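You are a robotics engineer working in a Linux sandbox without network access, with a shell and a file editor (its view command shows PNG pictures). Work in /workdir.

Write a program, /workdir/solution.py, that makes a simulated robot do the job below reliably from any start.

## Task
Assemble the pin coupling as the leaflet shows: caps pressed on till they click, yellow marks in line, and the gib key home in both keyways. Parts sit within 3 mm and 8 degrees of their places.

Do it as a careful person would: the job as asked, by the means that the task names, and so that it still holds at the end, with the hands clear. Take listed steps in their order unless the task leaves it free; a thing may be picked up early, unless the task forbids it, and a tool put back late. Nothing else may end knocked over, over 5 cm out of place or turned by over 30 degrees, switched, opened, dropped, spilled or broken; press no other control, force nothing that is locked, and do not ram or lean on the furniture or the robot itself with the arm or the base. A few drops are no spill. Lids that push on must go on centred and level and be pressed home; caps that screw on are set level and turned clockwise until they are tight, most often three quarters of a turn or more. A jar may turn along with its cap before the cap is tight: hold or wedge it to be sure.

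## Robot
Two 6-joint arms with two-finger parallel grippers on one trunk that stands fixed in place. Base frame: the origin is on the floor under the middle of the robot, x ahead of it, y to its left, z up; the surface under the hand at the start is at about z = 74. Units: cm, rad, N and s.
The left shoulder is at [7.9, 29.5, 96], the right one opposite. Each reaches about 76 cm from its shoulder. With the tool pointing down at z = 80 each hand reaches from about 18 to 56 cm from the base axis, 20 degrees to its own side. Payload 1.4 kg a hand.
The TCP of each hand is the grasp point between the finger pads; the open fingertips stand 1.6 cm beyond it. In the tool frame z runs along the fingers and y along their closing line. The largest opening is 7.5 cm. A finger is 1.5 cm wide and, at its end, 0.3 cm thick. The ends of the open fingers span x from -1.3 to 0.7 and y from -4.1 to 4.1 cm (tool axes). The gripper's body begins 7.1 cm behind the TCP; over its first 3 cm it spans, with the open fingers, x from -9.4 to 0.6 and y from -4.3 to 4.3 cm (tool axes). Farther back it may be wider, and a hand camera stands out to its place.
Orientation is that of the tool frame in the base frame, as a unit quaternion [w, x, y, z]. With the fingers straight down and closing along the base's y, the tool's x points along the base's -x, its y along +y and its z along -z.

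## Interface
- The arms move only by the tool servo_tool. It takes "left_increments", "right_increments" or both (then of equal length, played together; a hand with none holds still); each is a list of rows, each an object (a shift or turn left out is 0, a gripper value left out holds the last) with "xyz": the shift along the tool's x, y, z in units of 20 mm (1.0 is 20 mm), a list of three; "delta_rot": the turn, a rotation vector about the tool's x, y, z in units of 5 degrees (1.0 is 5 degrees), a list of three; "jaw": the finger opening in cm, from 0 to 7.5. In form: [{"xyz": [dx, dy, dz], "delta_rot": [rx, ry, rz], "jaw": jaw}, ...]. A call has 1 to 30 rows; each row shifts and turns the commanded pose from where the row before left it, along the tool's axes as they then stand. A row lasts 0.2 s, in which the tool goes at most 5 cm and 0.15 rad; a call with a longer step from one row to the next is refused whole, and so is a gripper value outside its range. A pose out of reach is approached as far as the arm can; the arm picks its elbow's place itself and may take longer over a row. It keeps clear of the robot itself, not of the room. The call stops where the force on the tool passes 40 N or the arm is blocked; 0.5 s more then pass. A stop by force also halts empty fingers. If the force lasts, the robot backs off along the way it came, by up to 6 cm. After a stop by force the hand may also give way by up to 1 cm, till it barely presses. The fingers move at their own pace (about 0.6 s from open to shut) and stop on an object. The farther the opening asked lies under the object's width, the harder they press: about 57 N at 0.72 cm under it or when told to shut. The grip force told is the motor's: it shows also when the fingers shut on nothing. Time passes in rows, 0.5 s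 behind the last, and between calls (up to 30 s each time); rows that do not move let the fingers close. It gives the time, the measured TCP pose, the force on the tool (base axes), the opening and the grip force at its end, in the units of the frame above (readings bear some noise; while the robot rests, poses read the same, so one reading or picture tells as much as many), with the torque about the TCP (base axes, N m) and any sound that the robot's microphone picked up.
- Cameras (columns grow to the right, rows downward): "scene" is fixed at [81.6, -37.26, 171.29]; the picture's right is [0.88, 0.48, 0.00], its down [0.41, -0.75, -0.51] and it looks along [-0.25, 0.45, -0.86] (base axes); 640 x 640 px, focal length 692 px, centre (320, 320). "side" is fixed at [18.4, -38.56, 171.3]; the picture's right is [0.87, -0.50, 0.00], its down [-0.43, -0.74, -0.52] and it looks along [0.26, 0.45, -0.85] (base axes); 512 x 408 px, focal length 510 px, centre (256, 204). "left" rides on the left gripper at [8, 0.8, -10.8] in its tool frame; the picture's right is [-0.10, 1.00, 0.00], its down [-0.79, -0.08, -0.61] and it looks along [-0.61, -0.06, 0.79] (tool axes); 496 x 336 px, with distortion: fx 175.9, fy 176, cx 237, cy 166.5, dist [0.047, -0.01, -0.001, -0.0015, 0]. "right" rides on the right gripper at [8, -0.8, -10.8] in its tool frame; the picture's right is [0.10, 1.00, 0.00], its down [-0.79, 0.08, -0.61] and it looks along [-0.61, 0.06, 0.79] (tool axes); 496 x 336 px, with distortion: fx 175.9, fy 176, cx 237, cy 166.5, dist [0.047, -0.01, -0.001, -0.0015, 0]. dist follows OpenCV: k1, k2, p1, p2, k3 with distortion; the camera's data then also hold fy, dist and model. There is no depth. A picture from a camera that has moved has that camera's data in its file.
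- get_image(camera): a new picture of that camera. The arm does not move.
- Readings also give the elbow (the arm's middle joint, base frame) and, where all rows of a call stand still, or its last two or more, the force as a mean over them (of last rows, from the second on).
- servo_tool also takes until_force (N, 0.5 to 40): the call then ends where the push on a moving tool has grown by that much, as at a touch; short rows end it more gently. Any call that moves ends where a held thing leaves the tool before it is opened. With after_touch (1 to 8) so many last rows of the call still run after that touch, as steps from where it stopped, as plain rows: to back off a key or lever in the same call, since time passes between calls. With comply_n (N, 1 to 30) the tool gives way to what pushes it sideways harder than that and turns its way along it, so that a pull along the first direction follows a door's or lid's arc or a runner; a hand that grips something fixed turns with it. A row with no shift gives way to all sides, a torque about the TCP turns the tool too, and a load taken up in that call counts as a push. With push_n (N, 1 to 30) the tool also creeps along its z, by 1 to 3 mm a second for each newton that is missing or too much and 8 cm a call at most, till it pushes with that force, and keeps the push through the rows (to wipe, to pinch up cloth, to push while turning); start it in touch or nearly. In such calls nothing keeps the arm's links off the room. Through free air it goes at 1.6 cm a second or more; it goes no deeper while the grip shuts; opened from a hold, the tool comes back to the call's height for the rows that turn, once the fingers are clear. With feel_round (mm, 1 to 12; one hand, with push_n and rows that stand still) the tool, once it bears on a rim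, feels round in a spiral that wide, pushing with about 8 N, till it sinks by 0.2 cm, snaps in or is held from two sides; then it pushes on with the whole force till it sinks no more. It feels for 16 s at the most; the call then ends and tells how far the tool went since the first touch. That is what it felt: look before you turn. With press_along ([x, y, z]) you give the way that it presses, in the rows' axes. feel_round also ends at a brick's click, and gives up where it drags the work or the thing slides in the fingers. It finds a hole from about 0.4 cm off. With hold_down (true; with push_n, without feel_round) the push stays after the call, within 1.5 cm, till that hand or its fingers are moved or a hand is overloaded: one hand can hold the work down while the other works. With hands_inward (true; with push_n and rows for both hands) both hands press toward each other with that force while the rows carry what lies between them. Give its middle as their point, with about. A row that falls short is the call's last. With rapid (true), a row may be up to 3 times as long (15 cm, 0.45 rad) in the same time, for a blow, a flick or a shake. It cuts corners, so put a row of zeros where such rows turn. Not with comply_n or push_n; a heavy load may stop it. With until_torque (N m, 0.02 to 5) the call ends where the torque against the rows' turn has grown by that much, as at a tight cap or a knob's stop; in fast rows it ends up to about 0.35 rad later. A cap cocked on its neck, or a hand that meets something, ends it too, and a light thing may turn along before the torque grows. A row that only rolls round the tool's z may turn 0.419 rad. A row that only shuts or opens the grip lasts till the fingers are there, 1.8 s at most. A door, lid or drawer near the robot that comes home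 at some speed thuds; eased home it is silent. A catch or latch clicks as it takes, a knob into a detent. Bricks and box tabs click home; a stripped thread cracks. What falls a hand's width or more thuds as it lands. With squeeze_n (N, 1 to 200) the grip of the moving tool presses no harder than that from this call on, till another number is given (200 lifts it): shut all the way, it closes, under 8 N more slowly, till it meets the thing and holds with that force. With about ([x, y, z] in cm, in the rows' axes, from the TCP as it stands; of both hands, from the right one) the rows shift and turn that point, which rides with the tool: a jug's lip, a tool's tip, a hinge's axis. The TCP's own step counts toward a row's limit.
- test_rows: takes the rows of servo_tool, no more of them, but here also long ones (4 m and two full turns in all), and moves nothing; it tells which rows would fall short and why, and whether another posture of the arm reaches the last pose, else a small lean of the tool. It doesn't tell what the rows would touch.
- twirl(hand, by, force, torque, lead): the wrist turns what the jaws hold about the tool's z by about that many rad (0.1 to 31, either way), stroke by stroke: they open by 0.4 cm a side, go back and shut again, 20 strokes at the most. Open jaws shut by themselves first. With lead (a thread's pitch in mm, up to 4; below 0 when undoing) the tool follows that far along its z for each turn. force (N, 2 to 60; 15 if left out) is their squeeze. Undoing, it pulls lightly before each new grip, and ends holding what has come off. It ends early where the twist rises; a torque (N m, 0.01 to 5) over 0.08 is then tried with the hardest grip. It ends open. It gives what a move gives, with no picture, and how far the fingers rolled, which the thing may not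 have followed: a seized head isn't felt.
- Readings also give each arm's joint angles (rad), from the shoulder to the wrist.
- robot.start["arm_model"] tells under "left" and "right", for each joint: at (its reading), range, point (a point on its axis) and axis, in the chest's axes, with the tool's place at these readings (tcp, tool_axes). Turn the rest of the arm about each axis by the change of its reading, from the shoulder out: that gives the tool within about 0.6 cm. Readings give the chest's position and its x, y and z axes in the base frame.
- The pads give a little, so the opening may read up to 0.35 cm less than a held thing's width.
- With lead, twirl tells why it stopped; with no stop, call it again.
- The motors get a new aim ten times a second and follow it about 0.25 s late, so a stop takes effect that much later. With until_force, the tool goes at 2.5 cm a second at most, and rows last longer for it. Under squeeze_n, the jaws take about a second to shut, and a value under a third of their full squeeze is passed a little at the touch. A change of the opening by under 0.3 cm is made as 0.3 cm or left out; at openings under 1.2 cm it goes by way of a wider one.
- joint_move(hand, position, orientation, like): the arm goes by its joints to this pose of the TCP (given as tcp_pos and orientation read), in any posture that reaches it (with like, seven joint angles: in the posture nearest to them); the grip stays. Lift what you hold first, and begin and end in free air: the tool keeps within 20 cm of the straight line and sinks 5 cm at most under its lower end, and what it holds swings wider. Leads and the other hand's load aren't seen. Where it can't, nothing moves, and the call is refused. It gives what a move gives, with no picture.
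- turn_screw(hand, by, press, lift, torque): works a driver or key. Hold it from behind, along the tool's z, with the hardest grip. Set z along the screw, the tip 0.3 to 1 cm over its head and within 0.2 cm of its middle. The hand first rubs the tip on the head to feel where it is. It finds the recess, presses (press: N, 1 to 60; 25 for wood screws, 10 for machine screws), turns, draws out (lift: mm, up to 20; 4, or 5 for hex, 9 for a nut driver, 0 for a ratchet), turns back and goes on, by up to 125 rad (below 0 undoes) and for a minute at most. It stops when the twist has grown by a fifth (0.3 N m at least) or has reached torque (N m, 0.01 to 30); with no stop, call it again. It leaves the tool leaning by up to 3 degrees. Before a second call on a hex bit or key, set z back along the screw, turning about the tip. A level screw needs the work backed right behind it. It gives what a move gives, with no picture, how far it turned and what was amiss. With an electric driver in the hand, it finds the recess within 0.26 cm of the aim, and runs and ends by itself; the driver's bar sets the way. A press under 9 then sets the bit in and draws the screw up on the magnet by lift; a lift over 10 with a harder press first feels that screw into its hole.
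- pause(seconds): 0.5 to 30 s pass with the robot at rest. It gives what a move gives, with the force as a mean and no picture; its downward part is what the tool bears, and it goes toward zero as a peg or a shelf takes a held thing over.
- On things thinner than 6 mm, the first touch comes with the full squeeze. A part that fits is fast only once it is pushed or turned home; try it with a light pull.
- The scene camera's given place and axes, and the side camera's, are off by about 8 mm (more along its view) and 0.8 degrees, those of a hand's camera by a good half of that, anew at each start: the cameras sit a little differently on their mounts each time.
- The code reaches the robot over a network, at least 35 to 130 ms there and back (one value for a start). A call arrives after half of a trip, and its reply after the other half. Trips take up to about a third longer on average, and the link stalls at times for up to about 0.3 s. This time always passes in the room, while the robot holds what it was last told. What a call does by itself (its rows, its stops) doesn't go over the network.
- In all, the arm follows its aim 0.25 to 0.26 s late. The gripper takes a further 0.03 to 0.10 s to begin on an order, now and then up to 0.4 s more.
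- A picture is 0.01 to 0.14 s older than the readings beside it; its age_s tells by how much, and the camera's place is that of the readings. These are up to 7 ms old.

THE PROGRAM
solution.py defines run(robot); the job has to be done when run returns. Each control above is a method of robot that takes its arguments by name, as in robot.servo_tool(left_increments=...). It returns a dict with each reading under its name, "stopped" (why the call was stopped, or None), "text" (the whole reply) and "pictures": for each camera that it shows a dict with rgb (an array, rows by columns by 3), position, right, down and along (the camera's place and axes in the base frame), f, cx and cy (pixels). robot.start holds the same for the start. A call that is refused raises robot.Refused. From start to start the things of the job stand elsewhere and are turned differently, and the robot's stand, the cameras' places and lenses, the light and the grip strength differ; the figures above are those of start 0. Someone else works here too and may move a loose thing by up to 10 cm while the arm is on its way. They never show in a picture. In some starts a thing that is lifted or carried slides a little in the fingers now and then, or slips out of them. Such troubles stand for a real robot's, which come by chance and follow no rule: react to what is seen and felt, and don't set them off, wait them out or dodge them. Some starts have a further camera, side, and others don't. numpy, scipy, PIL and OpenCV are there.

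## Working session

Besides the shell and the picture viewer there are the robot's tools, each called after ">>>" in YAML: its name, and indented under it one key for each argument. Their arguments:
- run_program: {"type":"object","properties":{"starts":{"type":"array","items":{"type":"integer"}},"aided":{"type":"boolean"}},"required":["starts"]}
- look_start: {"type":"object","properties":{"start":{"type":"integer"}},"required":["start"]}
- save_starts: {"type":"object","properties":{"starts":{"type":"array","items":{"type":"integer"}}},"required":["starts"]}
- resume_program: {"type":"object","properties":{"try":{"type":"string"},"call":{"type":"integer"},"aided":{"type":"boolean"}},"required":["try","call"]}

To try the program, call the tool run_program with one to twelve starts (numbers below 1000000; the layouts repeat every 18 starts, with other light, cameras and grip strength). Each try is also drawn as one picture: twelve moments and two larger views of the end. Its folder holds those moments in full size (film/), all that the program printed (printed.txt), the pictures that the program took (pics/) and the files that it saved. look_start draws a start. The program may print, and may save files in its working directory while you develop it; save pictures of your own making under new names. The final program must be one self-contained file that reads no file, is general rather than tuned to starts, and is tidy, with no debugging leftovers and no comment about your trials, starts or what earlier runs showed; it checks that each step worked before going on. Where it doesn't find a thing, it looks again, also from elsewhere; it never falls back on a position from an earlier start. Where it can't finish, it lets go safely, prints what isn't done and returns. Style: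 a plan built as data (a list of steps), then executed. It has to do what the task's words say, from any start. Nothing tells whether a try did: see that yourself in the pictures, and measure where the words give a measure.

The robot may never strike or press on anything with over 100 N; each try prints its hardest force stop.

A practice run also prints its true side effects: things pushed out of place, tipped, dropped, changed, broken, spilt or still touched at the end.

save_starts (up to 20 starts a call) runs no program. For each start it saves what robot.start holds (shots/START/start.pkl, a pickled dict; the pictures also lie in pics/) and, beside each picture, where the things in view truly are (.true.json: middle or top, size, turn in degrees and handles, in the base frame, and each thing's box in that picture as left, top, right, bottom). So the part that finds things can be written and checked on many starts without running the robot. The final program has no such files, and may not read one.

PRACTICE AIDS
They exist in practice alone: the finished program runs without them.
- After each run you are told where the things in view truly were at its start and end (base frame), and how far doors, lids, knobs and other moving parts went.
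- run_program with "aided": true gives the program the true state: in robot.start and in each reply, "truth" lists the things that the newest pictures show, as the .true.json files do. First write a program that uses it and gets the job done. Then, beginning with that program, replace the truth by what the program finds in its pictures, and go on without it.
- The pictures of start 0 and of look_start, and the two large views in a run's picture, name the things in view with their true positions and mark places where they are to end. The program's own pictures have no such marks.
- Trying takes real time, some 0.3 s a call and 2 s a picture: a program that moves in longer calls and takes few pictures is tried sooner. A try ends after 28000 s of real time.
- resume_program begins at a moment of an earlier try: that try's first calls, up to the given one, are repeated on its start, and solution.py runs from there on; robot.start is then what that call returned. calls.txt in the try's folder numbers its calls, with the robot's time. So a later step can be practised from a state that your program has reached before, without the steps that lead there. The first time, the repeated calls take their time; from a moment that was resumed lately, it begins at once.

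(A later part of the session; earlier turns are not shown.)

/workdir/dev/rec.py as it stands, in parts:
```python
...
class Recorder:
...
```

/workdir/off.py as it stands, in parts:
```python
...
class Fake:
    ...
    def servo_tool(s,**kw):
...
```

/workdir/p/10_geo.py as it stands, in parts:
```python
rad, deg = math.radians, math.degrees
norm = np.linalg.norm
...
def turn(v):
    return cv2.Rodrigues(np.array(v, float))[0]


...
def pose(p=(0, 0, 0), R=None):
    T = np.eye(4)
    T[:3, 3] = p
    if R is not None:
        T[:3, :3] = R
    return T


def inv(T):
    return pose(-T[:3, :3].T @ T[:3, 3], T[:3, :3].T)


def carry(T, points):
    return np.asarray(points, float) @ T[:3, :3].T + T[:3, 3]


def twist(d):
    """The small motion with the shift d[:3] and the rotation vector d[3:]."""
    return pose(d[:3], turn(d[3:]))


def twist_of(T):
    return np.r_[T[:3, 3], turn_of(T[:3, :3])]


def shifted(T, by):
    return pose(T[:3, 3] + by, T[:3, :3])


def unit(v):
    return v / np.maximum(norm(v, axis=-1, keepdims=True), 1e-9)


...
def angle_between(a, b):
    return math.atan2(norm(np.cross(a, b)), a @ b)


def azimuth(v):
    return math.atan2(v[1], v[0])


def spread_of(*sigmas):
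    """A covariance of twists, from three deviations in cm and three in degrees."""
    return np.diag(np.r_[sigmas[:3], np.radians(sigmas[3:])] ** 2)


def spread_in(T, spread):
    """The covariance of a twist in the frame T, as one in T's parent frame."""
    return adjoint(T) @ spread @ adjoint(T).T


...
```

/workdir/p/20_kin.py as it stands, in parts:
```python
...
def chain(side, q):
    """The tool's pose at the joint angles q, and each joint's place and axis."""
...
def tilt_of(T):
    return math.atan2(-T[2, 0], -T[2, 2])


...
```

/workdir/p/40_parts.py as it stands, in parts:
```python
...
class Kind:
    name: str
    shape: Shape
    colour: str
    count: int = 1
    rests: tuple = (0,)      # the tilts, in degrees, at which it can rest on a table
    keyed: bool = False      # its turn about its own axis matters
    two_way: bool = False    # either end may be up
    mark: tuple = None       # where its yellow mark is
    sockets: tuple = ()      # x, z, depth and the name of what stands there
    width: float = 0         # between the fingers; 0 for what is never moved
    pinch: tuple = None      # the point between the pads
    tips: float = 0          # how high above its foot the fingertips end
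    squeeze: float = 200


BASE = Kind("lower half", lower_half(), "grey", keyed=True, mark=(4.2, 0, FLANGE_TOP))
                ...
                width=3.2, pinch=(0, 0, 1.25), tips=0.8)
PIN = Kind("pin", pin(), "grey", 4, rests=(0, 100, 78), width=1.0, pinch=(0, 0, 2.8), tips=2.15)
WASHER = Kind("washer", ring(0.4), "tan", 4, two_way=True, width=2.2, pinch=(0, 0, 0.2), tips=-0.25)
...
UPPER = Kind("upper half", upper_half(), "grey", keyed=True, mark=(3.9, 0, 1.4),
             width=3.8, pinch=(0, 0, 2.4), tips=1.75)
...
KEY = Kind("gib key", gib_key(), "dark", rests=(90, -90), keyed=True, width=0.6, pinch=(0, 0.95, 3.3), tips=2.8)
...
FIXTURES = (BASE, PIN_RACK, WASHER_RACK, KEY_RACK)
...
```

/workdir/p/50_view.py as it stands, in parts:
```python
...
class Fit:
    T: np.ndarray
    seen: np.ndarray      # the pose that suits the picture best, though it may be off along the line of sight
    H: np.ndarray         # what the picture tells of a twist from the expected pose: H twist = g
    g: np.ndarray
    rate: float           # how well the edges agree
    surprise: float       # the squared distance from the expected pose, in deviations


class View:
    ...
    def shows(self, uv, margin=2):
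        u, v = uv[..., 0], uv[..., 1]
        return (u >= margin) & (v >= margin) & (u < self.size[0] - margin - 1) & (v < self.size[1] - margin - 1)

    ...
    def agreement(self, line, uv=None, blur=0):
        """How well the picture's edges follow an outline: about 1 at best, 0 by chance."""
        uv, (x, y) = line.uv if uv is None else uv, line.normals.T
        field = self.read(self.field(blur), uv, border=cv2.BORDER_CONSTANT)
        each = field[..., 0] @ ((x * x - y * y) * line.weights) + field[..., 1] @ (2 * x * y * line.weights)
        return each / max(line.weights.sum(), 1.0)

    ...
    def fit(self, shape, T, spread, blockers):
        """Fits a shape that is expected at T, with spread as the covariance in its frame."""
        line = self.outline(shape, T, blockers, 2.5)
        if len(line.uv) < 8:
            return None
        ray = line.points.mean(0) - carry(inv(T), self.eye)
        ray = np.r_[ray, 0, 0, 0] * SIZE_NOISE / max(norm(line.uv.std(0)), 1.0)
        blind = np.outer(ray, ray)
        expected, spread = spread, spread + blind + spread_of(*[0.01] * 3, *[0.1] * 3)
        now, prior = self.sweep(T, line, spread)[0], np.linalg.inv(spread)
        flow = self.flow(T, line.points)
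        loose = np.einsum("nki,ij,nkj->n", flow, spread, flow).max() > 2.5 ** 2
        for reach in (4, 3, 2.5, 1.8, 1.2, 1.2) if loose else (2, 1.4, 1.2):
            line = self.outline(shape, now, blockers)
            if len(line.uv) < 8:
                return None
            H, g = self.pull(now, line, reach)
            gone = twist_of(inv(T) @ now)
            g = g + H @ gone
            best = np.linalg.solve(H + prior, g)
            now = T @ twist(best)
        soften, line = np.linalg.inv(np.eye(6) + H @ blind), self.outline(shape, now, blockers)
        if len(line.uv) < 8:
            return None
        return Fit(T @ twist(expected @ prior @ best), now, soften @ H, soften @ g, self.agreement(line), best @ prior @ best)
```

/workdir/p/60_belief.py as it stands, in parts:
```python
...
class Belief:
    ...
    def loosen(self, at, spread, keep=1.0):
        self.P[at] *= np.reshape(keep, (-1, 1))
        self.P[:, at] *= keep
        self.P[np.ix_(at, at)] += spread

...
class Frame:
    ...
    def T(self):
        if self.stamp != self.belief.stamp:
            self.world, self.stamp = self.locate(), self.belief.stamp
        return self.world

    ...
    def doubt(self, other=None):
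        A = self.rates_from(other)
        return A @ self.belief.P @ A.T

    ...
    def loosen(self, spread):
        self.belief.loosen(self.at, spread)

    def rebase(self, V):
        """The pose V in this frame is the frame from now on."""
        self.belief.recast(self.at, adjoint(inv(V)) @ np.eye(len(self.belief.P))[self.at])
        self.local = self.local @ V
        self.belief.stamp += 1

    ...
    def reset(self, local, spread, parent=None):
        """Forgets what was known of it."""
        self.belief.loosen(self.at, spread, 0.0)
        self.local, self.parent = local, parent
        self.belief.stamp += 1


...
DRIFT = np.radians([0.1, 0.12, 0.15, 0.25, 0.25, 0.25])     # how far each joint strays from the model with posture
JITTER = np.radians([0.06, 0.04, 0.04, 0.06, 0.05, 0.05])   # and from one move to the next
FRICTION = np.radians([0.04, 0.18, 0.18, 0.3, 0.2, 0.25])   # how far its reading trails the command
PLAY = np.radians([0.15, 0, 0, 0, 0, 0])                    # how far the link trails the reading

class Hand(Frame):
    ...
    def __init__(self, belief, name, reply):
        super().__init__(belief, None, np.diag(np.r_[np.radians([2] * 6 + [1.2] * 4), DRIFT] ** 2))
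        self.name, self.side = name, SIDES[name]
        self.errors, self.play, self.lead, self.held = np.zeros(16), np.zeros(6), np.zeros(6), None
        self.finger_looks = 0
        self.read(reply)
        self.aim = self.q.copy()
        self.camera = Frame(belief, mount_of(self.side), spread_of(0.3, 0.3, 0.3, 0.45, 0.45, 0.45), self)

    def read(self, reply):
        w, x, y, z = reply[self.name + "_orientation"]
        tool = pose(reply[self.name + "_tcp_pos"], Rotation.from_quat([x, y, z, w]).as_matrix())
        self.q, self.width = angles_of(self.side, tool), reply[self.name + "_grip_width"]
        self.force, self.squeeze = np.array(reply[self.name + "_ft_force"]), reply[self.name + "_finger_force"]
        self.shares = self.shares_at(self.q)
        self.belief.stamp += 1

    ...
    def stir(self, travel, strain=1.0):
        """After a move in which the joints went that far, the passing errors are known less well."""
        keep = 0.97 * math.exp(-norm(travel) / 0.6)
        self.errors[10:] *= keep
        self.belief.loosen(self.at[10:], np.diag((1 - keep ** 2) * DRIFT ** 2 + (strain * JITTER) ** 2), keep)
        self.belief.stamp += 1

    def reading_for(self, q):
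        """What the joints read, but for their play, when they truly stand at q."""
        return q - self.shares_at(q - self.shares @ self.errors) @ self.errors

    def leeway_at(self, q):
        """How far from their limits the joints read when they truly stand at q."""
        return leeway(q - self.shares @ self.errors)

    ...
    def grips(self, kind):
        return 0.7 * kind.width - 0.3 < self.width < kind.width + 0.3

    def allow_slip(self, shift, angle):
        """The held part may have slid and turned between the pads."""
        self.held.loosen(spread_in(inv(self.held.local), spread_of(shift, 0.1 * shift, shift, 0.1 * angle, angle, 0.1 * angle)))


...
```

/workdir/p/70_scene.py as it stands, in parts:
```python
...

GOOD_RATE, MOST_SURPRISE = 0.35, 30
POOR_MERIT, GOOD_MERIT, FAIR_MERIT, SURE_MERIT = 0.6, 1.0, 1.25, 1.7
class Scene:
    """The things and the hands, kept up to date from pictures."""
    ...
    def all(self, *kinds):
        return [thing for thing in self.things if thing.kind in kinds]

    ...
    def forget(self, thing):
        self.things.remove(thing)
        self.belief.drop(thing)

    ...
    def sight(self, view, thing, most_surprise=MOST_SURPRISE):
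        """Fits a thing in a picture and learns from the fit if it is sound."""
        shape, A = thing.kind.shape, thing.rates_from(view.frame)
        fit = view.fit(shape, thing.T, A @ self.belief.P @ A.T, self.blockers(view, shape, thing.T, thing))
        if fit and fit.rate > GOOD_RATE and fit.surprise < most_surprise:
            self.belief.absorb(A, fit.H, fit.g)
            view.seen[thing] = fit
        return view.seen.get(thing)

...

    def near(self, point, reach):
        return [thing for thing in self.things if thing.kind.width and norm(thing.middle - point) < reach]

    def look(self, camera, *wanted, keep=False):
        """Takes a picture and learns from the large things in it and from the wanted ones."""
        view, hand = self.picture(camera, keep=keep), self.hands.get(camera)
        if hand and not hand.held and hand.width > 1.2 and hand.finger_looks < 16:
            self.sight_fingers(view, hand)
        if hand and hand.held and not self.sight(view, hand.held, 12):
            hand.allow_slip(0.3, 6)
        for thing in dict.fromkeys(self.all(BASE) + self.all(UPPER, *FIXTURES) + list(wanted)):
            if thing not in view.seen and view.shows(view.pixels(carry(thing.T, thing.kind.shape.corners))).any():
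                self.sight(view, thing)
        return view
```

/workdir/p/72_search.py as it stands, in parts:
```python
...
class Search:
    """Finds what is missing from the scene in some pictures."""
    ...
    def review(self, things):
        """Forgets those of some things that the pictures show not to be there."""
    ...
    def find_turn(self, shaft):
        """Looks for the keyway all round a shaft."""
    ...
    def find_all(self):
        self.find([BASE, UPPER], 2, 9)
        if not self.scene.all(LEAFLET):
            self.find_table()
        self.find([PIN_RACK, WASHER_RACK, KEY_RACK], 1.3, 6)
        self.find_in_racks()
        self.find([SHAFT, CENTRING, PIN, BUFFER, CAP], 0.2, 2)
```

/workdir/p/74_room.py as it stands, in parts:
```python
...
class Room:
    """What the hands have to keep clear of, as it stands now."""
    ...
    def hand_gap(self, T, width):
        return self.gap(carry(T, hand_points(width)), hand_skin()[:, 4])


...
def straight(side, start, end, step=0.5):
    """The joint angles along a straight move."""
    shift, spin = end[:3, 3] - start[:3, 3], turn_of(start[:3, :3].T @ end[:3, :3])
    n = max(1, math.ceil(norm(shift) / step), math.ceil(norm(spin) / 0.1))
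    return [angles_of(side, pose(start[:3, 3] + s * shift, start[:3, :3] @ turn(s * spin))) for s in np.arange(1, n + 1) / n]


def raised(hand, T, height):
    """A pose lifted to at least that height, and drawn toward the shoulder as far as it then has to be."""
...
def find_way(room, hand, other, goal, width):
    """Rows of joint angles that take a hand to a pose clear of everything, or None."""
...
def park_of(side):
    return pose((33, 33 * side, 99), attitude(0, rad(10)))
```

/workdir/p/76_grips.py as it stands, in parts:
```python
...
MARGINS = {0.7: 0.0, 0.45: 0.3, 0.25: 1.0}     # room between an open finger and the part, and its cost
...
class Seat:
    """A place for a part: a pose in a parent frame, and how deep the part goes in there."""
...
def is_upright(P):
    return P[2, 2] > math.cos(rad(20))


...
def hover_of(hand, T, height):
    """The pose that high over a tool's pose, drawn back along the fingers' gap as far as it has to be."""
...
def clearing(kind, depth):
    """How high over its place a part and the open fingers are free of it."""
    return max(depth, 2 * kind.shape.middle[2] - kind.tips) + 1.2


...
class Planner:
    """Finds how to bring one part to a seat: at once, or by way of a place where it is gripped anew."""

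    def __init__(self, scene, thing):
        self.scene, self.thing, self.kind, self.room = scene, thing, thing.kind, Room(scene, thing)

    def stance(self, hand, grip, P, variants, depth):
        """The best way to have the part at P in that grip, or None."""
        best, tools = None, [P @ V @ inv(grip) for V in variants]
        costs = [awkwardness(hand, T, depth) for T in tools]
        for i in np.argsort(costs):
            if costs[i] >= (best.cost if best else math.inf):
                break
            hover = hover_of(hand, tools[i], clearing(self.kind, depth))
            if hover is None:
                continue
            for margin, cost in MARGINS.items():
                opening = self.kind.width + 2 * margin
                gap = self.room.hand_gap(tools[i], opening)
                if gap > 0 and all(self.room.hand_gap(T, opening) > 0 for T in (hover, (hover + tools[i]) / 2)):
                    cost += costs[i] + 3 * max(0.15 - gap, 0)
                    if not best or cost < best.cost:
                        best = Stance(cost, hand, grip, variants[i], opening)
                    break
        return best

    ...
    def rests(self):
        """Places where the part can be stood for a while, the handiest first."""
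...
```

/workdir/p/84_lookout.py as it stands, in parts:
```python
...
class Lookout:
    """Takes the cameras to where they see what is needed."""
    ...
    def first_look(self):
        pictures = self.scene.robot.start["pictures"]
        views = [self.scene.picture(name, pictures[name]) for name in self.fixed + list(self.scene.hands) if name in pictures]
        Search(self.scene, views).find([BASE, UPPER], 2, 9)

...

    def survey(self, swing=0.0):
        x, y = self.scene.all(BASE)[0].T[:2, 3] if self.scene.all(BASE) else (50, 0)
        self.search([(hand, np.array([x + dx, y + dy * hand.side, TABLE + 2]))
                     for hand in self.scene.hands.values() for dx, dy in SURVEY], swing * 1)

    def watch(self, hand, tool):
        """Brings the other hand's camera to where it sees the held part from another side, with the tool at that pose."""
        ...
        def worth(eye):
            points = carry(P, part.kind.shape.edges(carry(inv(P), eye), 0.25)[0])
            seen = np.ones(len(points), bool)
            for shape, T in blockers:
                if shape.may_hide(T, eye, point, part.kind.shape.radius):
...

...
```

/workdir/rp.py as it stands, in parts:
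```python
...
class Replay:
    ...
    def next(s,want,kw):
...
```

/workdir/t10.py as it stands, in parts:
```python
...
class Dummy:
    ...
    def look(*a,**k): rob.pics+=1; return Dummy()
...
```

View /workdir/v/a.png

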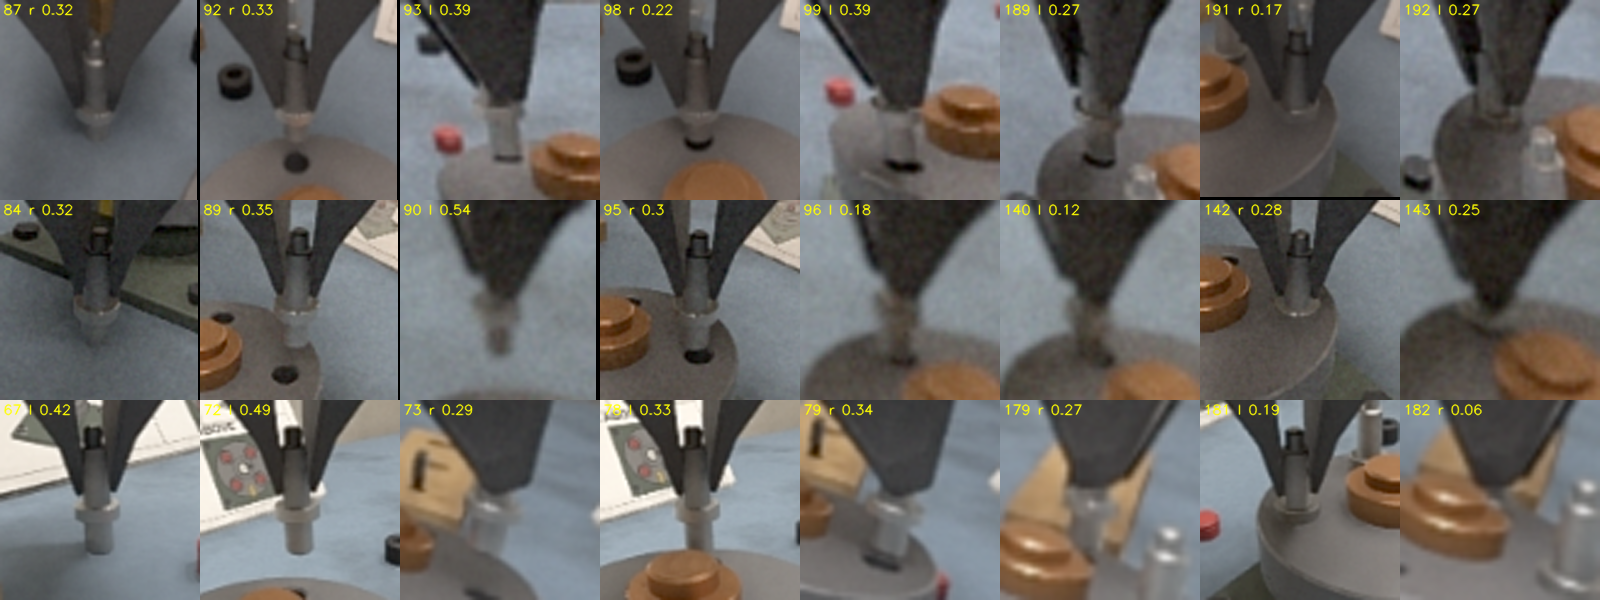

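```bash
cd /workdir; cat > p/80_motion.py <<'E'


# ---------------------------------------------------------------- moving

LAG_KEEP, LAG_GAIN = 0.55, 0.3     # the share of the joints' lag that outlasts a move, and that a small move adds


class Trouble(Exception):
    """A step didn't go as it should."""


def nearest_on(side, way, q):
    """The joint angles on a way whose tool stands nearest to that of q."""
    fine = [a + s * (b - a) for a, b in zip(way, way[1:]) for s in np.linspace(0, 1, 9)]
    p = chain(side, q)[0][:3, 3]
    return min(fine, key=lambda at: norm(chain(side, at)[0][:3, 3] - p))


class Motion:
    """Moves the hands to true poses, making up for the arms' errors, friction and play."""

    def __init__(self, robot, scene):
        self.robot, self.scene, self.reply = robot, scene, robot.start

    def other(self, hand):
        return next(other for other in self.scene.hands.values() if other is not hand)

    def call(self, hand, rows, **options):
        """Plays some rows and takes in the readings."""
        before = hand.q
        self.reply = self.robot.servo_tool(**{hand.name + "_increments": rows}, **options)
        for each in self.scene.hands.values():
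            each.read(self.reply)
        hand.play = np.clip(hand.play + hand.q - before, -PLAY, PLAY)
        hand.stir(hand.q - before, 3 if {"until_force", "push_n"} & set(options) else 1)

    def check_hold(self, hand):
        if hand.held and not hand.grips(hand.held.kind):
            lost, hand.held = hand.held, None
            self.scene.forget(lost)
            raise Trouble(f"the {lost.kind.name} left the fingers")

    def play(self, hand, way, jaw=None, **options):
        """Takes a hand through true joint angles. Returns whether it got through unstopped."""
        return all(self.play_rows(hand, way[at:at + 30], jaw, options) for at in range(0, len(way), 30))

    def play_rows(self, hand, way, jaw, options):
        aims, q, play = [hand.aim], hand.true_q, hand.play
        lead = LAG_KEEP * (hand.aim - hand.q)
        for target in way:
            lead = np.clip(lead + LAG_GAIN * (target - q), -FRICTION, FRICTION)
            play, q = np.clip(play + target - q, -PLAY, PLAY), target
            aims.append(hand.reading_for(target) + play + lead)
        poses = [chain(hand.side, aim)[0] for aim in aims]
        steps = [twist_of(inv(a) @ b) for a, b in zip(poses, poses[1:])]
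        rows = [{"xyz": (step[:3] / 2).tolist(), "delta_rot": (np.degrees(step[3:]) / 5).tolist()} for step in steps]
        if jaw is not None:
            rows[0]["jaw"] = jaw
        self.call(hand, rows, **options)
        through = not self.reply["stopped"] and norm(hand.q - aims[-1]) < 0.1
        if through:
            hand.play = np.clip(play + hand.q + lead - aims[-1], -PLAY, PLAY) if len(way) > 3 else hand.play
            hand.aim = aims[-1] + 0.15 * (hand.q + lead - aims[-1])
        else:
            hand.aim = nearest_on(hand.side, aims, hand.q) if "until_force" in options else hand.q
        self.check_hold(hand)
        return through

    def jaw(self, hand, width, **options):
        self.call(hand, [{"jaw": float(np.clip(width, 0, 7.5))}], **options)

    def line(self, hand, T, step=1.0, **options):
        way = straight(hand.side, hand.T, T, step)
        if min(hand.leeway_at(q) for q in way) < -0.01:
            raise Trouble("out of reach")
        return self.play(hand, way, **options)

    def press(self, hand, force, rows=3, **options):
        """Pushes straight down with a force, from where the hand is."""
        self.call(hand, [{"xyz": [0, 0, 0]}] * rows, push_n=force, press_along=(-hand.T[2, :3]).tolist(), **options)
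        hand.aim = hand.q
        self.check_hold(hand)

    def travel(self, hand, T, jaw=None):
        """Goes to a pose by a clear way; the other hand makes room if it has to."""
        other = self.other(hand)
        for _ in range(3):
            way = find_way(Room(self.scene), hand, other, T, max(hand.width, jaw or 0))
            if way and self.play(hand, way, jaw) and norm(hand.T[:3, 3] - T[:3, 3]) < 1.5:
                return
            self.park(other)
        raise Trouble(f"no way for the {hand.name} hand")

    def park(self, hand):
        if norm(hand.T[:3, 3] - park_of(hand.side)[:3, 3]) > 3:
            self.play(hand, find_way(Room(self.scene), hand, self.other(hand), park_of(hand.side), hand.width) or [])
E
python3 - <<'E'
def sub(f,a,b,n=1):
    s=open(f).read(); assert a in s,(f,a); open(f,'w').write(s.replace(a,b))
sub('/workdir/p/60_belief.py',"JITTER = np.radians([0.06, 0.04, 0.04, 0.06, 0.05, 0.05]) ","JITTER = np.radians([0.11, 0.06, 0.06, 0.09, 0.08, 0.08]) ")
sub('/workdir/p/60_belief.py',"PLAY = np.radians([0.15, 0, 0, 0, 0, 0])    ","PLAY = np.radians([0.1, 0, 0, 0, 0, 0])     ")
sub('/workdir/p/60_belief.py',"self.errors, self.play, self.lead, self.held = np.zeros(16), np.zeros(6), np.zeros(6), None","self.errors, self.play, self.held = np.zeros(16), np.zeros(6), None")
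sub('/workdir/p/60_belief.py','''        self.held.loosen(spread_in(inv(self.held.local), spread_of(shift, 0.1 * shift, shift, 0.1 * angle, angle, 0.1 * angle)))
''','''        self.held.loosen(self.slip_spread(shift, angle))

    def slip_spread(self, shift, angle):
        pads = inv(self.held.local) @ pose(carry(self.held.local, self.held.kind.pinch))
        return spread_in(pads, spread_of(shift, 0.1 * shift, shift, 0.1 * angle, angle, 0.1 * angle))
''')
sub('/workdir/p/50_view.py',"    surprise: float       # the squared distance from the expected pose, in deviations\n","    surprise: float       # the squared distance from the expected pose, in deviations\n    loose: bool           # whether it had to be sought over more than a few pixels\n")
sub('/workdir/p/50_view.py',"        return Fit(T @ twist(expected @ prior @ best), now, soften @ H, soften @ g, self.agreement(line), best @ prior @ best)",
"        return Fit(T @ twist(expected @ prior @ best), now, soften @ H, soften @ g,\n                   self.agreement(line), best @ prior @ best, loose)")
sub('/workdir/p/70_scene.py',"GOOD_RATE, MOST_SURPRISE = 0.35, 30","FAIR_RATE, GOOD_RATE, MOST_SURPRISE = 0.23, 0.35, 30\nSLIP = (0.4, 7)     # how far a part may slide and turn in the fingers")
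sub('/workdir/p/70_scene.py',"if fit and fit.rate > GOOD_RATE and fit.surprise < most_surprise:","if fit and fit.rate > (GOOD_RATE if fit.loose else FAIR_RATE) and fit.surprise < most_surprise:")
sub('/workdir/p/70_scene.py','''        if hand and hand.held and not self.sight(view, hand.held, 12):
            hand.allow_slip(0.3, 6)
''','''        for holder in self.hands.values():
            if holder.held and (holder is hand or holder.held in wanted) and self.has_slipped(view, holder):
                holder.allow_slip(*SLIP)
''')
sub('/workdir/p/70_scene.py','''    def near(self, point, reach):''','''    def has_slipped(self, view, hand):
        """Whether the held part fits a picture clearly better away from where it was."""
        thing, shape = hand.held, hand.held.kind.shape
        blockers, spread = self.blockers(view, shape, thing.T, thing), thing.doubt(view.frame)
        stayed, slid = (view.fit(shape, thing.T, spread + more, blockers) for more in (0, hand.slip_spread(*SLIP)))
        if not stayed or not slid or slid.rate < GOOD_RATE:
            return False
        return slid.rate > stayed.rate + 0.1 or stayed.surprise > 16

    def near(self, point, reach):''')
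sub('/workdir/p/70_scene.py','''        for thing in dict.fromkeys(self.all(BASE) + self.all(UPPER, *FIXTURES) + list(wanted)):
            if thing not in view.seen and view.shows(''','''        for thing in dict.fromkeys(self.all(BASE) + self.all(UPPER, *FIXTURES) + list(wanted)):
            if view.shows(''')
sub('/workdir/p/40_parts.py',"    squeeze: float = 200\n","    squeeze: float = 200\n    wobble: float = 0.3      # by how many degrees it can lean in its seat\n")
sub('/workdir/p/40_parts.py',"pinch=(0, 0, 2.8), tips=2.15)","pinch=(0, 0, 2.8), tips=2.15, wobble=1.2)")
sub('/workdir/p/76_grips.py','''            for margin, cost in MARGINS.items():
                opening = self.kind.width + 2 * margin
                gap = self.room.hand_gap(tools[i], opening)
                if gap > 0 and all(self.room.hand_gap(T, opening) > 0 for T in (hover, (hover + tools[i]) / 2)):
                    cost += costs[i] + 3 * max(0.15 - gap, 0)
''','''            for margin, cost in MARGINS.items():
                opening = self.kind.width + 2 * margin
                gap = self.room.hand_gap(tools[i], opening)
                if gap > -self.daring and all(self.room.hand_gap(T, opening) > -self.daring for T in (hover, (hover + tools[i]) / 2)):
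                    cost += costs[i] + 4 * max(0.25 - gap, 0)
''')
sub('/workdir/p/76_grips.py','''    def __init__(self, scene, thing):
        self.scene, self.thing, self.kind, self.room = scene, thing, thing.kind, Room(scene, thing)
''','''    def __init__(self, scene, thing, daring=0.0):
        self.scene, self.thing, self.kind, self.room = scene, thing, thing.kind, Room(scene, thing)
        self.daring = daring     # how much of the room that is kept round the hand may be used up
''')
E
cat > p/88_work.py <<'E'


# ---------------------------------------------------------------- taking parts and putting them in

TOUCH_FORCE = 10.0
LINED_UP = 0.05       # how far beside its seat a part may stand before it is pushed in
HOME = 0.3            # and how far over it when it is in


def centred(kind, grip):
    """A part's pose in the tool frame once the pads have squared and centred it."""
    R = turn(np.cross(grip[:3, 2], unit(grip[:3, 2] * (1, 0, 1)))) @ grip[:3, :3]
    if kind is KEY:
        R = turn(np.cross(R[:, 0], np.sign(R[1, 0]) * Y)) @ R
    return pose(carry(grip, kind.pinch) * (1, 0, 1) - R @ kind.pinch, R)


class Worker:
    def __init__(self, robot):
        self.scene = Scene(robot)
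        self.motion = Motion(robot, self.scene)
        self.lookout = Lookout(self.scene, self.motion)

    # ---- taking

    def confirm(self, hand, thing):
        """Looks at a part that the hand has come to, and at what stands round it."""
        scene = self.scene
        near = [other for other in scene.near(thing.middle, 9) if other.state == "loose"]
        view = scene.look(hand.name, thing, *near)
        search = Search(scene, [view])
        if not thing.turn_known:
            search.find_turn(thing)
        if thing not in view.seen or search.worth(thing)[0] < GOOD_MERIT:
            scene.forget(thing)
            self.lookout.look_again(view)
            raise Trouble(f"the {thing.kind.name} isn't where it was")
        return view

    def pick(self, thing, stance):
        hand, kind, motion = stance.hand, thing.kind, self.motion
        height = clearing(kind, thing.depth)
        motion.travel(hand, hover_of(hand, stance.tool(thing.T), height), jaw=max(stance.opening, kind.width + 2))
        known = thing.turn_known
        self.confirm(hand, thing)
        if not known:
            return
        motion.line(hand, hover_of(hand, stance.tool(thing.T), height - 0.8), jaw=stance.opening)
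        self.confirm(hand, thing)
        motion.line(hand, shifted(stance.tool(thing.T), 0.3 * Z), step=0.6, until_force=TOUCH_FORCE + 5)
        for _ in range(3):
            self.scene.look(hand.name, thing)
            if norm((hand.T - stance.tool(thing.T))[:3, 3]) < 0.13:
                break
            motion.line(hand, stance.tool(thing.T))
        motion.jaw(hand, 0, squeeze_n=kind.squeeze)
        if not hand.grips(kind):
            motion.jaw(hand, stance.opening)
            motion.line(hand, hover_of(hand, hand.T, height))
            self.scene.forget(thing)
            raise Trouble(f"the fingers missed the {kind.name}")
        thing.rebase(stance.variant)
        spin = deg(math.sqrt(thing.doubt(hand)[5, 5])) if kind is not KEY else 0.5
        grip = centred(kind, inv(hand.T) @ thing.T)
        thing.reset(grip, spread_of(0.02, 0.02, 0.02, 0.3, 0.3, spin + 0.5), hand)
        hand.held, thing.state = thing, "held"
        hand.allow_slip(0.08, 1.5)
        motion.line(hand, shifted(hand.T, (thing.depth + 0.4) * Z), step=0.6)
        motion.line(hand, raised(hand, hand.T, hand.T[2, 3] + 2))
        self.scene.look(hand.name, thing)

    # ---- putting in

    def observe(self, hand, seat, thing):
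        """Looks at a part and its seat with both hands' cameras."""
        if hand.held:
            hand.allow_slip(0.015, 0.3)
        wanted = [seat.parent] * bool(seat.parent) + [thing]
        watchers = [hand, self.motion.other(hand)] if seat.depth else [hand]
        return [self.scene.look(watcher.name, *wanted) for watcher in watchers]

    def offset(self, thing, seat):
        """Where a part's foot stands in its seat's frame."""
        return carry(inv(seat.T), thing.T[:3, 3])

    def line_up(self, hand, seat, tool):
        """Comes down to just over the seat, looking after each step."""
        for height in (1.0, 0.6, 0.45, 0.35, 0.3, 0.3) if seat.depth else (0.8,):
            self.motion.line(hand, tool(seat.depth + height))
            self.observe(hand, seat, hand.held)
            if height < 1 and norm(self.offset(hand.held, seat)[:2]) < LINED_UP:
                break

    def push_in(self, hand, seat, tool, force):
        """Pushes the part down, and feels round if it stands on a rim. Returns whether it is in."""
        thing = hand.held
        self.motion.line(hand, tool(-0.1 - force / 20), step=0.25, until_force=force)
        hand.allow_slip(0.05, 1)
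        self.observe(hand, seat, thing)
        if self.offset(thing, seat)[2] > HOME and seat.depth:
            self.motion.press(hand, force, feel_round=3)
            hand.allow_slip(0.05, 1)
            self.observe(hand, seat, thing)
        return self.offset(thing, seat)[2] < HOME or not seat.depth

    def put(self, hand, seat, force):
        thing, motion = hand.held, self.motion
        stances = (Planner(self.scene, thing, daring).put(hand, thing.local, seat) for daring in (0, 0.1, 0.2))
        stance = next(filter(None, stances), None)
        if not stance:
            raise Trouble(f"no room to put the {thing.kind.name} in")

        def tool(height):
            return seat.T @ pose(height * Z) @ stance.variant @ inv(thing.local)

        motion.travel(hand, hover_of(hand, tool(0), clearing(thing.kind, seat.depth)))
        if seat.depth:
            self.lookout.watch(hand, tool(seat.depth))
        self.observe(hand, seat, thing)
        for _ in range(3):
            self.line_up(hand, seat, tool)
            if self.push_in(hand, seat, tool, force):
                return self.let_go(hand, seat, stance)
            motion.line(hand, shifted(hand.T, (seat.depth + 1 - self.offset(thing, seat)[2]) * Z), step=0.6)
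        raise Trouble(f"the {thing.kind.name} doesn't go in")

    def let_go(self, hand, seat, stance):
        """Opens the fingers, lifts them clear and looks whether the part has stayed."""
        thing, motion = hand.held, self.motion
        spin = azimuth((inv(seat.T) @ thing.T)[:3, 0])
        hand.held, thing.state, thing.depth = None, "loose", seat.depth
        motion.jaw(hand, stance.opening)
        wobble, shift = thing.kind.wobble, 0.03 if seat.depth else 0.3
        thing.reset(seat.local @ pose(R=turn(spin * Z)), spread_of(shift, shift, 0.08, wobble, wobble, 2), seat.parent)
        if seat.parent and seat.parent.kind is PIN:
            seat.parent.loosen(spread_of(0.01, 0.01, 0, PIN.wobble, PIN.wobble, 0))
        motion.line(hand, shifted(hand.T, 1.0 * Z), step=0.5)
        motion.line(hand, hover_of(hand, hand.T, clearing(thing.kind, seat.depth) - 1), step=0.8)
        views = self.observe(hand, seat, thing)
        return Search(self.scene, views).worth(thing)

    def set_down(self, hand):
        """Stands the held part where there is room for it."""
        planner = Planner(self.scene, hand.held)
        for rest in planner.rests():
            if planner.put(hand, hand.held.local, rest):
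                return self.put(hand, rest, TOUCH_FORCE)
        raise Trouble(f"no place for the {hand.held.kind.name}")

    # ---- whole steps

    def choose(self, kind, seat):
        """The loose part of a kind that is easiest to bring to a seat, and its route."""
        parts = [thing for thing in self.scene.all(kind) if thing.state == "loose"]
        parts.sort(key=lambda thing: (thing.merit < FAIR_MERIT, not is_upright(thing.T), norm(thing.middle - seat.T[:3, 3])))
        for daring in (0, 0.1):
            for thing in parts:
                route = Planner(self.scene, thing, daring).route(seat)
                if route:
                    return thing, route
        return None, None

    def fit_part(self, kind, seat, force):
        """Brings a part of a kind into a seat and returns it."""
        searches = 0
        for _ in range(6):
            thing, route = self.choose(kind, seat)
            if not thing:
                if searches == 2:
                    break
                self.lookout.survey(swing=(0.0, 0.5)[searches])
                searches += 1
                continue
            _, stance, to = route
            try:
                self.pick(thing, stance)
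                if stance.hand.held:
                    self.put(stance.hand, to, force if to is seat else TOUCH_FORCE)
                    if to is seat:
                        thing.state = "seated"
                        return thing
            except Trouble as trouble:
                print(trouble)
                if stance.hand.held:
                    self.set_down(stance.hand)
        raise Trouble(f"no {kind.name} could be put in")
E
python3 - <<'E'
def sub(f,a,b,n=1):
    s=open(f).read(); assert a in s,(f,a); open(f,'w').write(s.replace(a,b))
sub('/workdir/p/84_lookout.py',"swing * 1)","swing)")
sub('/workdir/p/84_lookout.py','''    def survey(self, swing=0.0):''','''    def look_again(self, view):
        """Seeks what is missing in a hand's last picture and in new ones of the fixed cameras."""
        search = Search(self.scene, [view] + [self.scene.look(name) for name in self.fixed])
        search.review([thing for thing in self.scene.things if thing.state == "loose"])
        search.find_all()

    def survey(self, swing=0.0):''')
E
cat > dev/log.py <<'E'
LOG = open("log.txt", "a") if "OFFLINE" not in globals() else sys.stdout
DEV = {}
def log(*a):
    r = DEV["robot"]
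    print(f"[{r.n} {r.clock:.0f}s]", *a, file=LOG, flush=True)
def _wrap(cls, name, before=None, after=None):
    f = getattr(cls, name)
    def g(self, *a, **k):
        if before: before(self, *a, **k)
        r = f(self, *a, **k)
        if after: after(self, r, *a, **k)
        return r
    setattr(cls, name, g)
def _sig(t, o): return np.sqrt(np.diag(t.doubt(o)))[:3] * 10
_wrap(Worker, "pick", before=lambda s, t, st: log("PICK", t.kind.name, t.T[:3, 3], st.hand.name, "tilt", round(deg(tilt_of(st.tool(t.T)))), "head", round(deg(azimuth(st.tool(t.T)[:3, 1])) - 90), "open", round(st.opening, 2), "cost", round(st.cost, 1)),
      after=lambda s, r, t, st: log(" picked w", st.hand.width, "F", st.hand.squeeze, "grip err mm/deg", twist_of(inv(st.grip) @ t.local) * ([10] * 3 + [57.3] * 3) if st.hand.held else None))
_wrap(Worker, "put", before=lambda s, h, seat, *a: log("PUT", h.held.kind.name, seat.T[:3, 3], seat.depth), after=lambda s, r, *a: log(" put ->", np.array(r)))
_wrap(Worker, "confirm", after=lambda s, v, h, t: log("  confirm", t.T[:3, 3], "rate", round(v.seen[t].rate, 2), "sur", round(v.seen[t].surprise, 1), "sig", _sig(t, h)))
def _obs(s, views, h, seat, t):
    o = inv(seat.T) @ t.T
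    log("  obs off", seat.T[:3, :3] @ o[:3, 3] * 10, "lean", round(deg(angle_between(o[:3, 2], Z)), 1), ("yaw %.1f" % deg(azimuth(o[:3, 0]))) * t.kind.keyed, "sig", _sig(t, seat.parent),
        " | ".join(" ".join(f"{x.kind.name[:3]}:{f.rate:.2f}/{f.surprise:.0f}" for x, f in v.seen.items() if x in (t, seat.parent) or x.kind is BASE) for v in views))
_wrap(Worker, "observe", after=_obs)
def _call(s, _, h, rows, **k):
    r = s.reply
    extra = [l for l in r["text"].split("\n") if not l.split(":")[0].strip() in r and l.strip() and "joints allow" not in l]
    new = {k: v for k, v in r.items() if k not in DEV["robot"].start and k != "stopped" and "allow" not in k}
    if r["stopped"] or extra or new: log("   STOP", str(r["stopped"])[:260].replace("the force on the tool changed by as much as was asked; the commanded pose now lies on the row's line, as far along as the tool got", "force"), "F", h.force, [e[:200] for e in extra[:4] if e != r["stopped"]], new)
_wrap(Motion, "call", after=_call)
_wrap(Lookout, "watch", after=lambda s, r, h, T: log("  watch from", s.motion.other(h).camera.T[:3, 3] - T[:3, 3], "tilt", round(deg(tilt_of(T))), "head", round(deg(azimuth(T[:3, 1])) - 90)))
def _things(s, r, *a, **k): log("SEARCHED", [(t.kind.name[:6], t.T[:2, 3].round().astype(int).tolist(), round(float(t.merit), 1)) for t in s.scene.things if t.state != "seated"])
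_wrap(Lookout, "search", after=_things)
_wrap(Lookout, "look_again", after=_things)
_wrap(Scene, "forget", before=lambda s, t: log("   forget", t.kind.name, t.T[:3, 3]))
_wrap(Scene, "has_slipped", after=lambda s, r, v, h: r and log("   SLIP", h.held.kind.name))
_init = Trouble.__init__
Trouble.__init__ = lambda s, *a: (_init(s, *a), log("   TROUBLE", *a))[0]
_plan = build_plan
build_plan = lambda base: _plan(base)[:STEPS] if "STEPS" in globals() else _plan(base)
_run = run
def run(robot):
    DEV["robot"] = robot = Recorder(robot) if "OFFLINE" not in globals() else robot
    try:
        _run(robot)
    except Exception as e:
        if type(e).__name__ == "End": raise
        log(traceback.format_exc()); print("EXC", repr(e))
E
cat > dev/goon.py <<'E'
def work(robot):
    worker = Worker(robot)
    worker.lookout.first_look()
    worker.lookout.survey()
    base = worker.scene.all(BASE)[0]
    done = {"lower half": base}; failed = []
    for step in build_plan(base):
        try:
            log("STEP", step.name)
            if step.on not in done or (step.kind.name in failed): continue
            done[step.name] = worker.fit_part(step.kind, Seat(done[step.on], pose(step.at), step.depth), step.force)
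        except Exception as e:
            if type(e).__name__ == "End": raise
            log("FAILED", step.name, traceback.format_exc() if not isinstance(e, Trouble) else e); failed.append(step.kind.name)
            for h in worker.scene.hands.values():
                if h.held:
                    worker.scene.forget(h.held); h.held = None; worker.motion.jaw(h, 5)
    print("failed:", failed)
    for hand in worker.scene.hands.values():
        worker.motion.park(hand)
E
cat t10.py; python3 build.py rec log goon
```

```text
"blind dry run: planning and travel only"
src=open('/workdir/t9.py').read().split("if __name__")[0]
exec(src)
import traceback
OFFLINE=True
V='-v' in sys.argv
class Dummy:
    class seen_t(dict):
        def __contains__(s,k): return True
        def __missing__(s,k): return Fit(k.T,k.T,0,0,1,0)
    def __init__(s): s.seen=Dummy.seen_t()
def dry(i):
    S=scene_of(i); rob=Fake(S.robot.start); S.robot=rob; rob.n=0; rob.clock=0; rob.pics=0
    st=rob.servo_tool
    def servo(**kw):
        r=st(**kw); rob.n+=1; rob.clock=r['clock']; r['text']=''; r['stopped']=None
        for n,h in S.hands.items():
            if r[n+'_grip_width']==0:
                t=min(S.near(h.T[:3,3],6),key=lambda t:norm(carry(t.T,t.kind.pinch)-h.T[:3,3])); r[n+'_grip_width']=rob.r[n+'_grip_width']=t.kind.width
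        return r
    rob.servo_tool=servo
    W=Worker.__new__(Worker); W.scene=S; W.motion=Motion(rob,S); W.lookout=Lookout(S,W.motion)
    def look(*a,**k): rob.pics+=1; return Dummy()
    S.look=look; Search.worth=lambda s,t:(2,1); Lookout.survey=lambda s,swing=0:None
    DEV['robot']=rob
    base=S.all(BASE)[0]; done={'lower half':base}; t0=time.time(); bad=[]
    for step in build_plan(base):
        seat=Seat(done[step.on],pose(step.at),step.depth)
        try: done[step.name]=W.fit_part(step.kind,seat,step.force)
        except Trouble as e:
            bad.append(f'{step.name}: {e}')
            for h in S.hands.values():
                if h.held: S.forget(h.held); h.held=None
            t=S.add(step.kind,seat.local,spread_of(.1,.1,.1,1,1,1),seat.parent); t.state='seated'; done[step.name]=t
    print(i,'cpu',round(time.time()-t0),'sim',round(rob.clock),'calls',rob.n,'pics',rob.pics,bad,flush=True)
DEV={}
if V: exec(open('/workdir/dev/log.py').read())
for i in sys.argv[1:]:
    if i[0]!='-': dry(int(i))
2091 lines
```

```bash
cd /workdir; time python3 t10.py 0 2>&1 | tail -20
```

```text
0 cpu 14 sim 430 calls 311 pics 321 []
real	0m14.315s
user	0m14.312s
sys	0m0.086s
```

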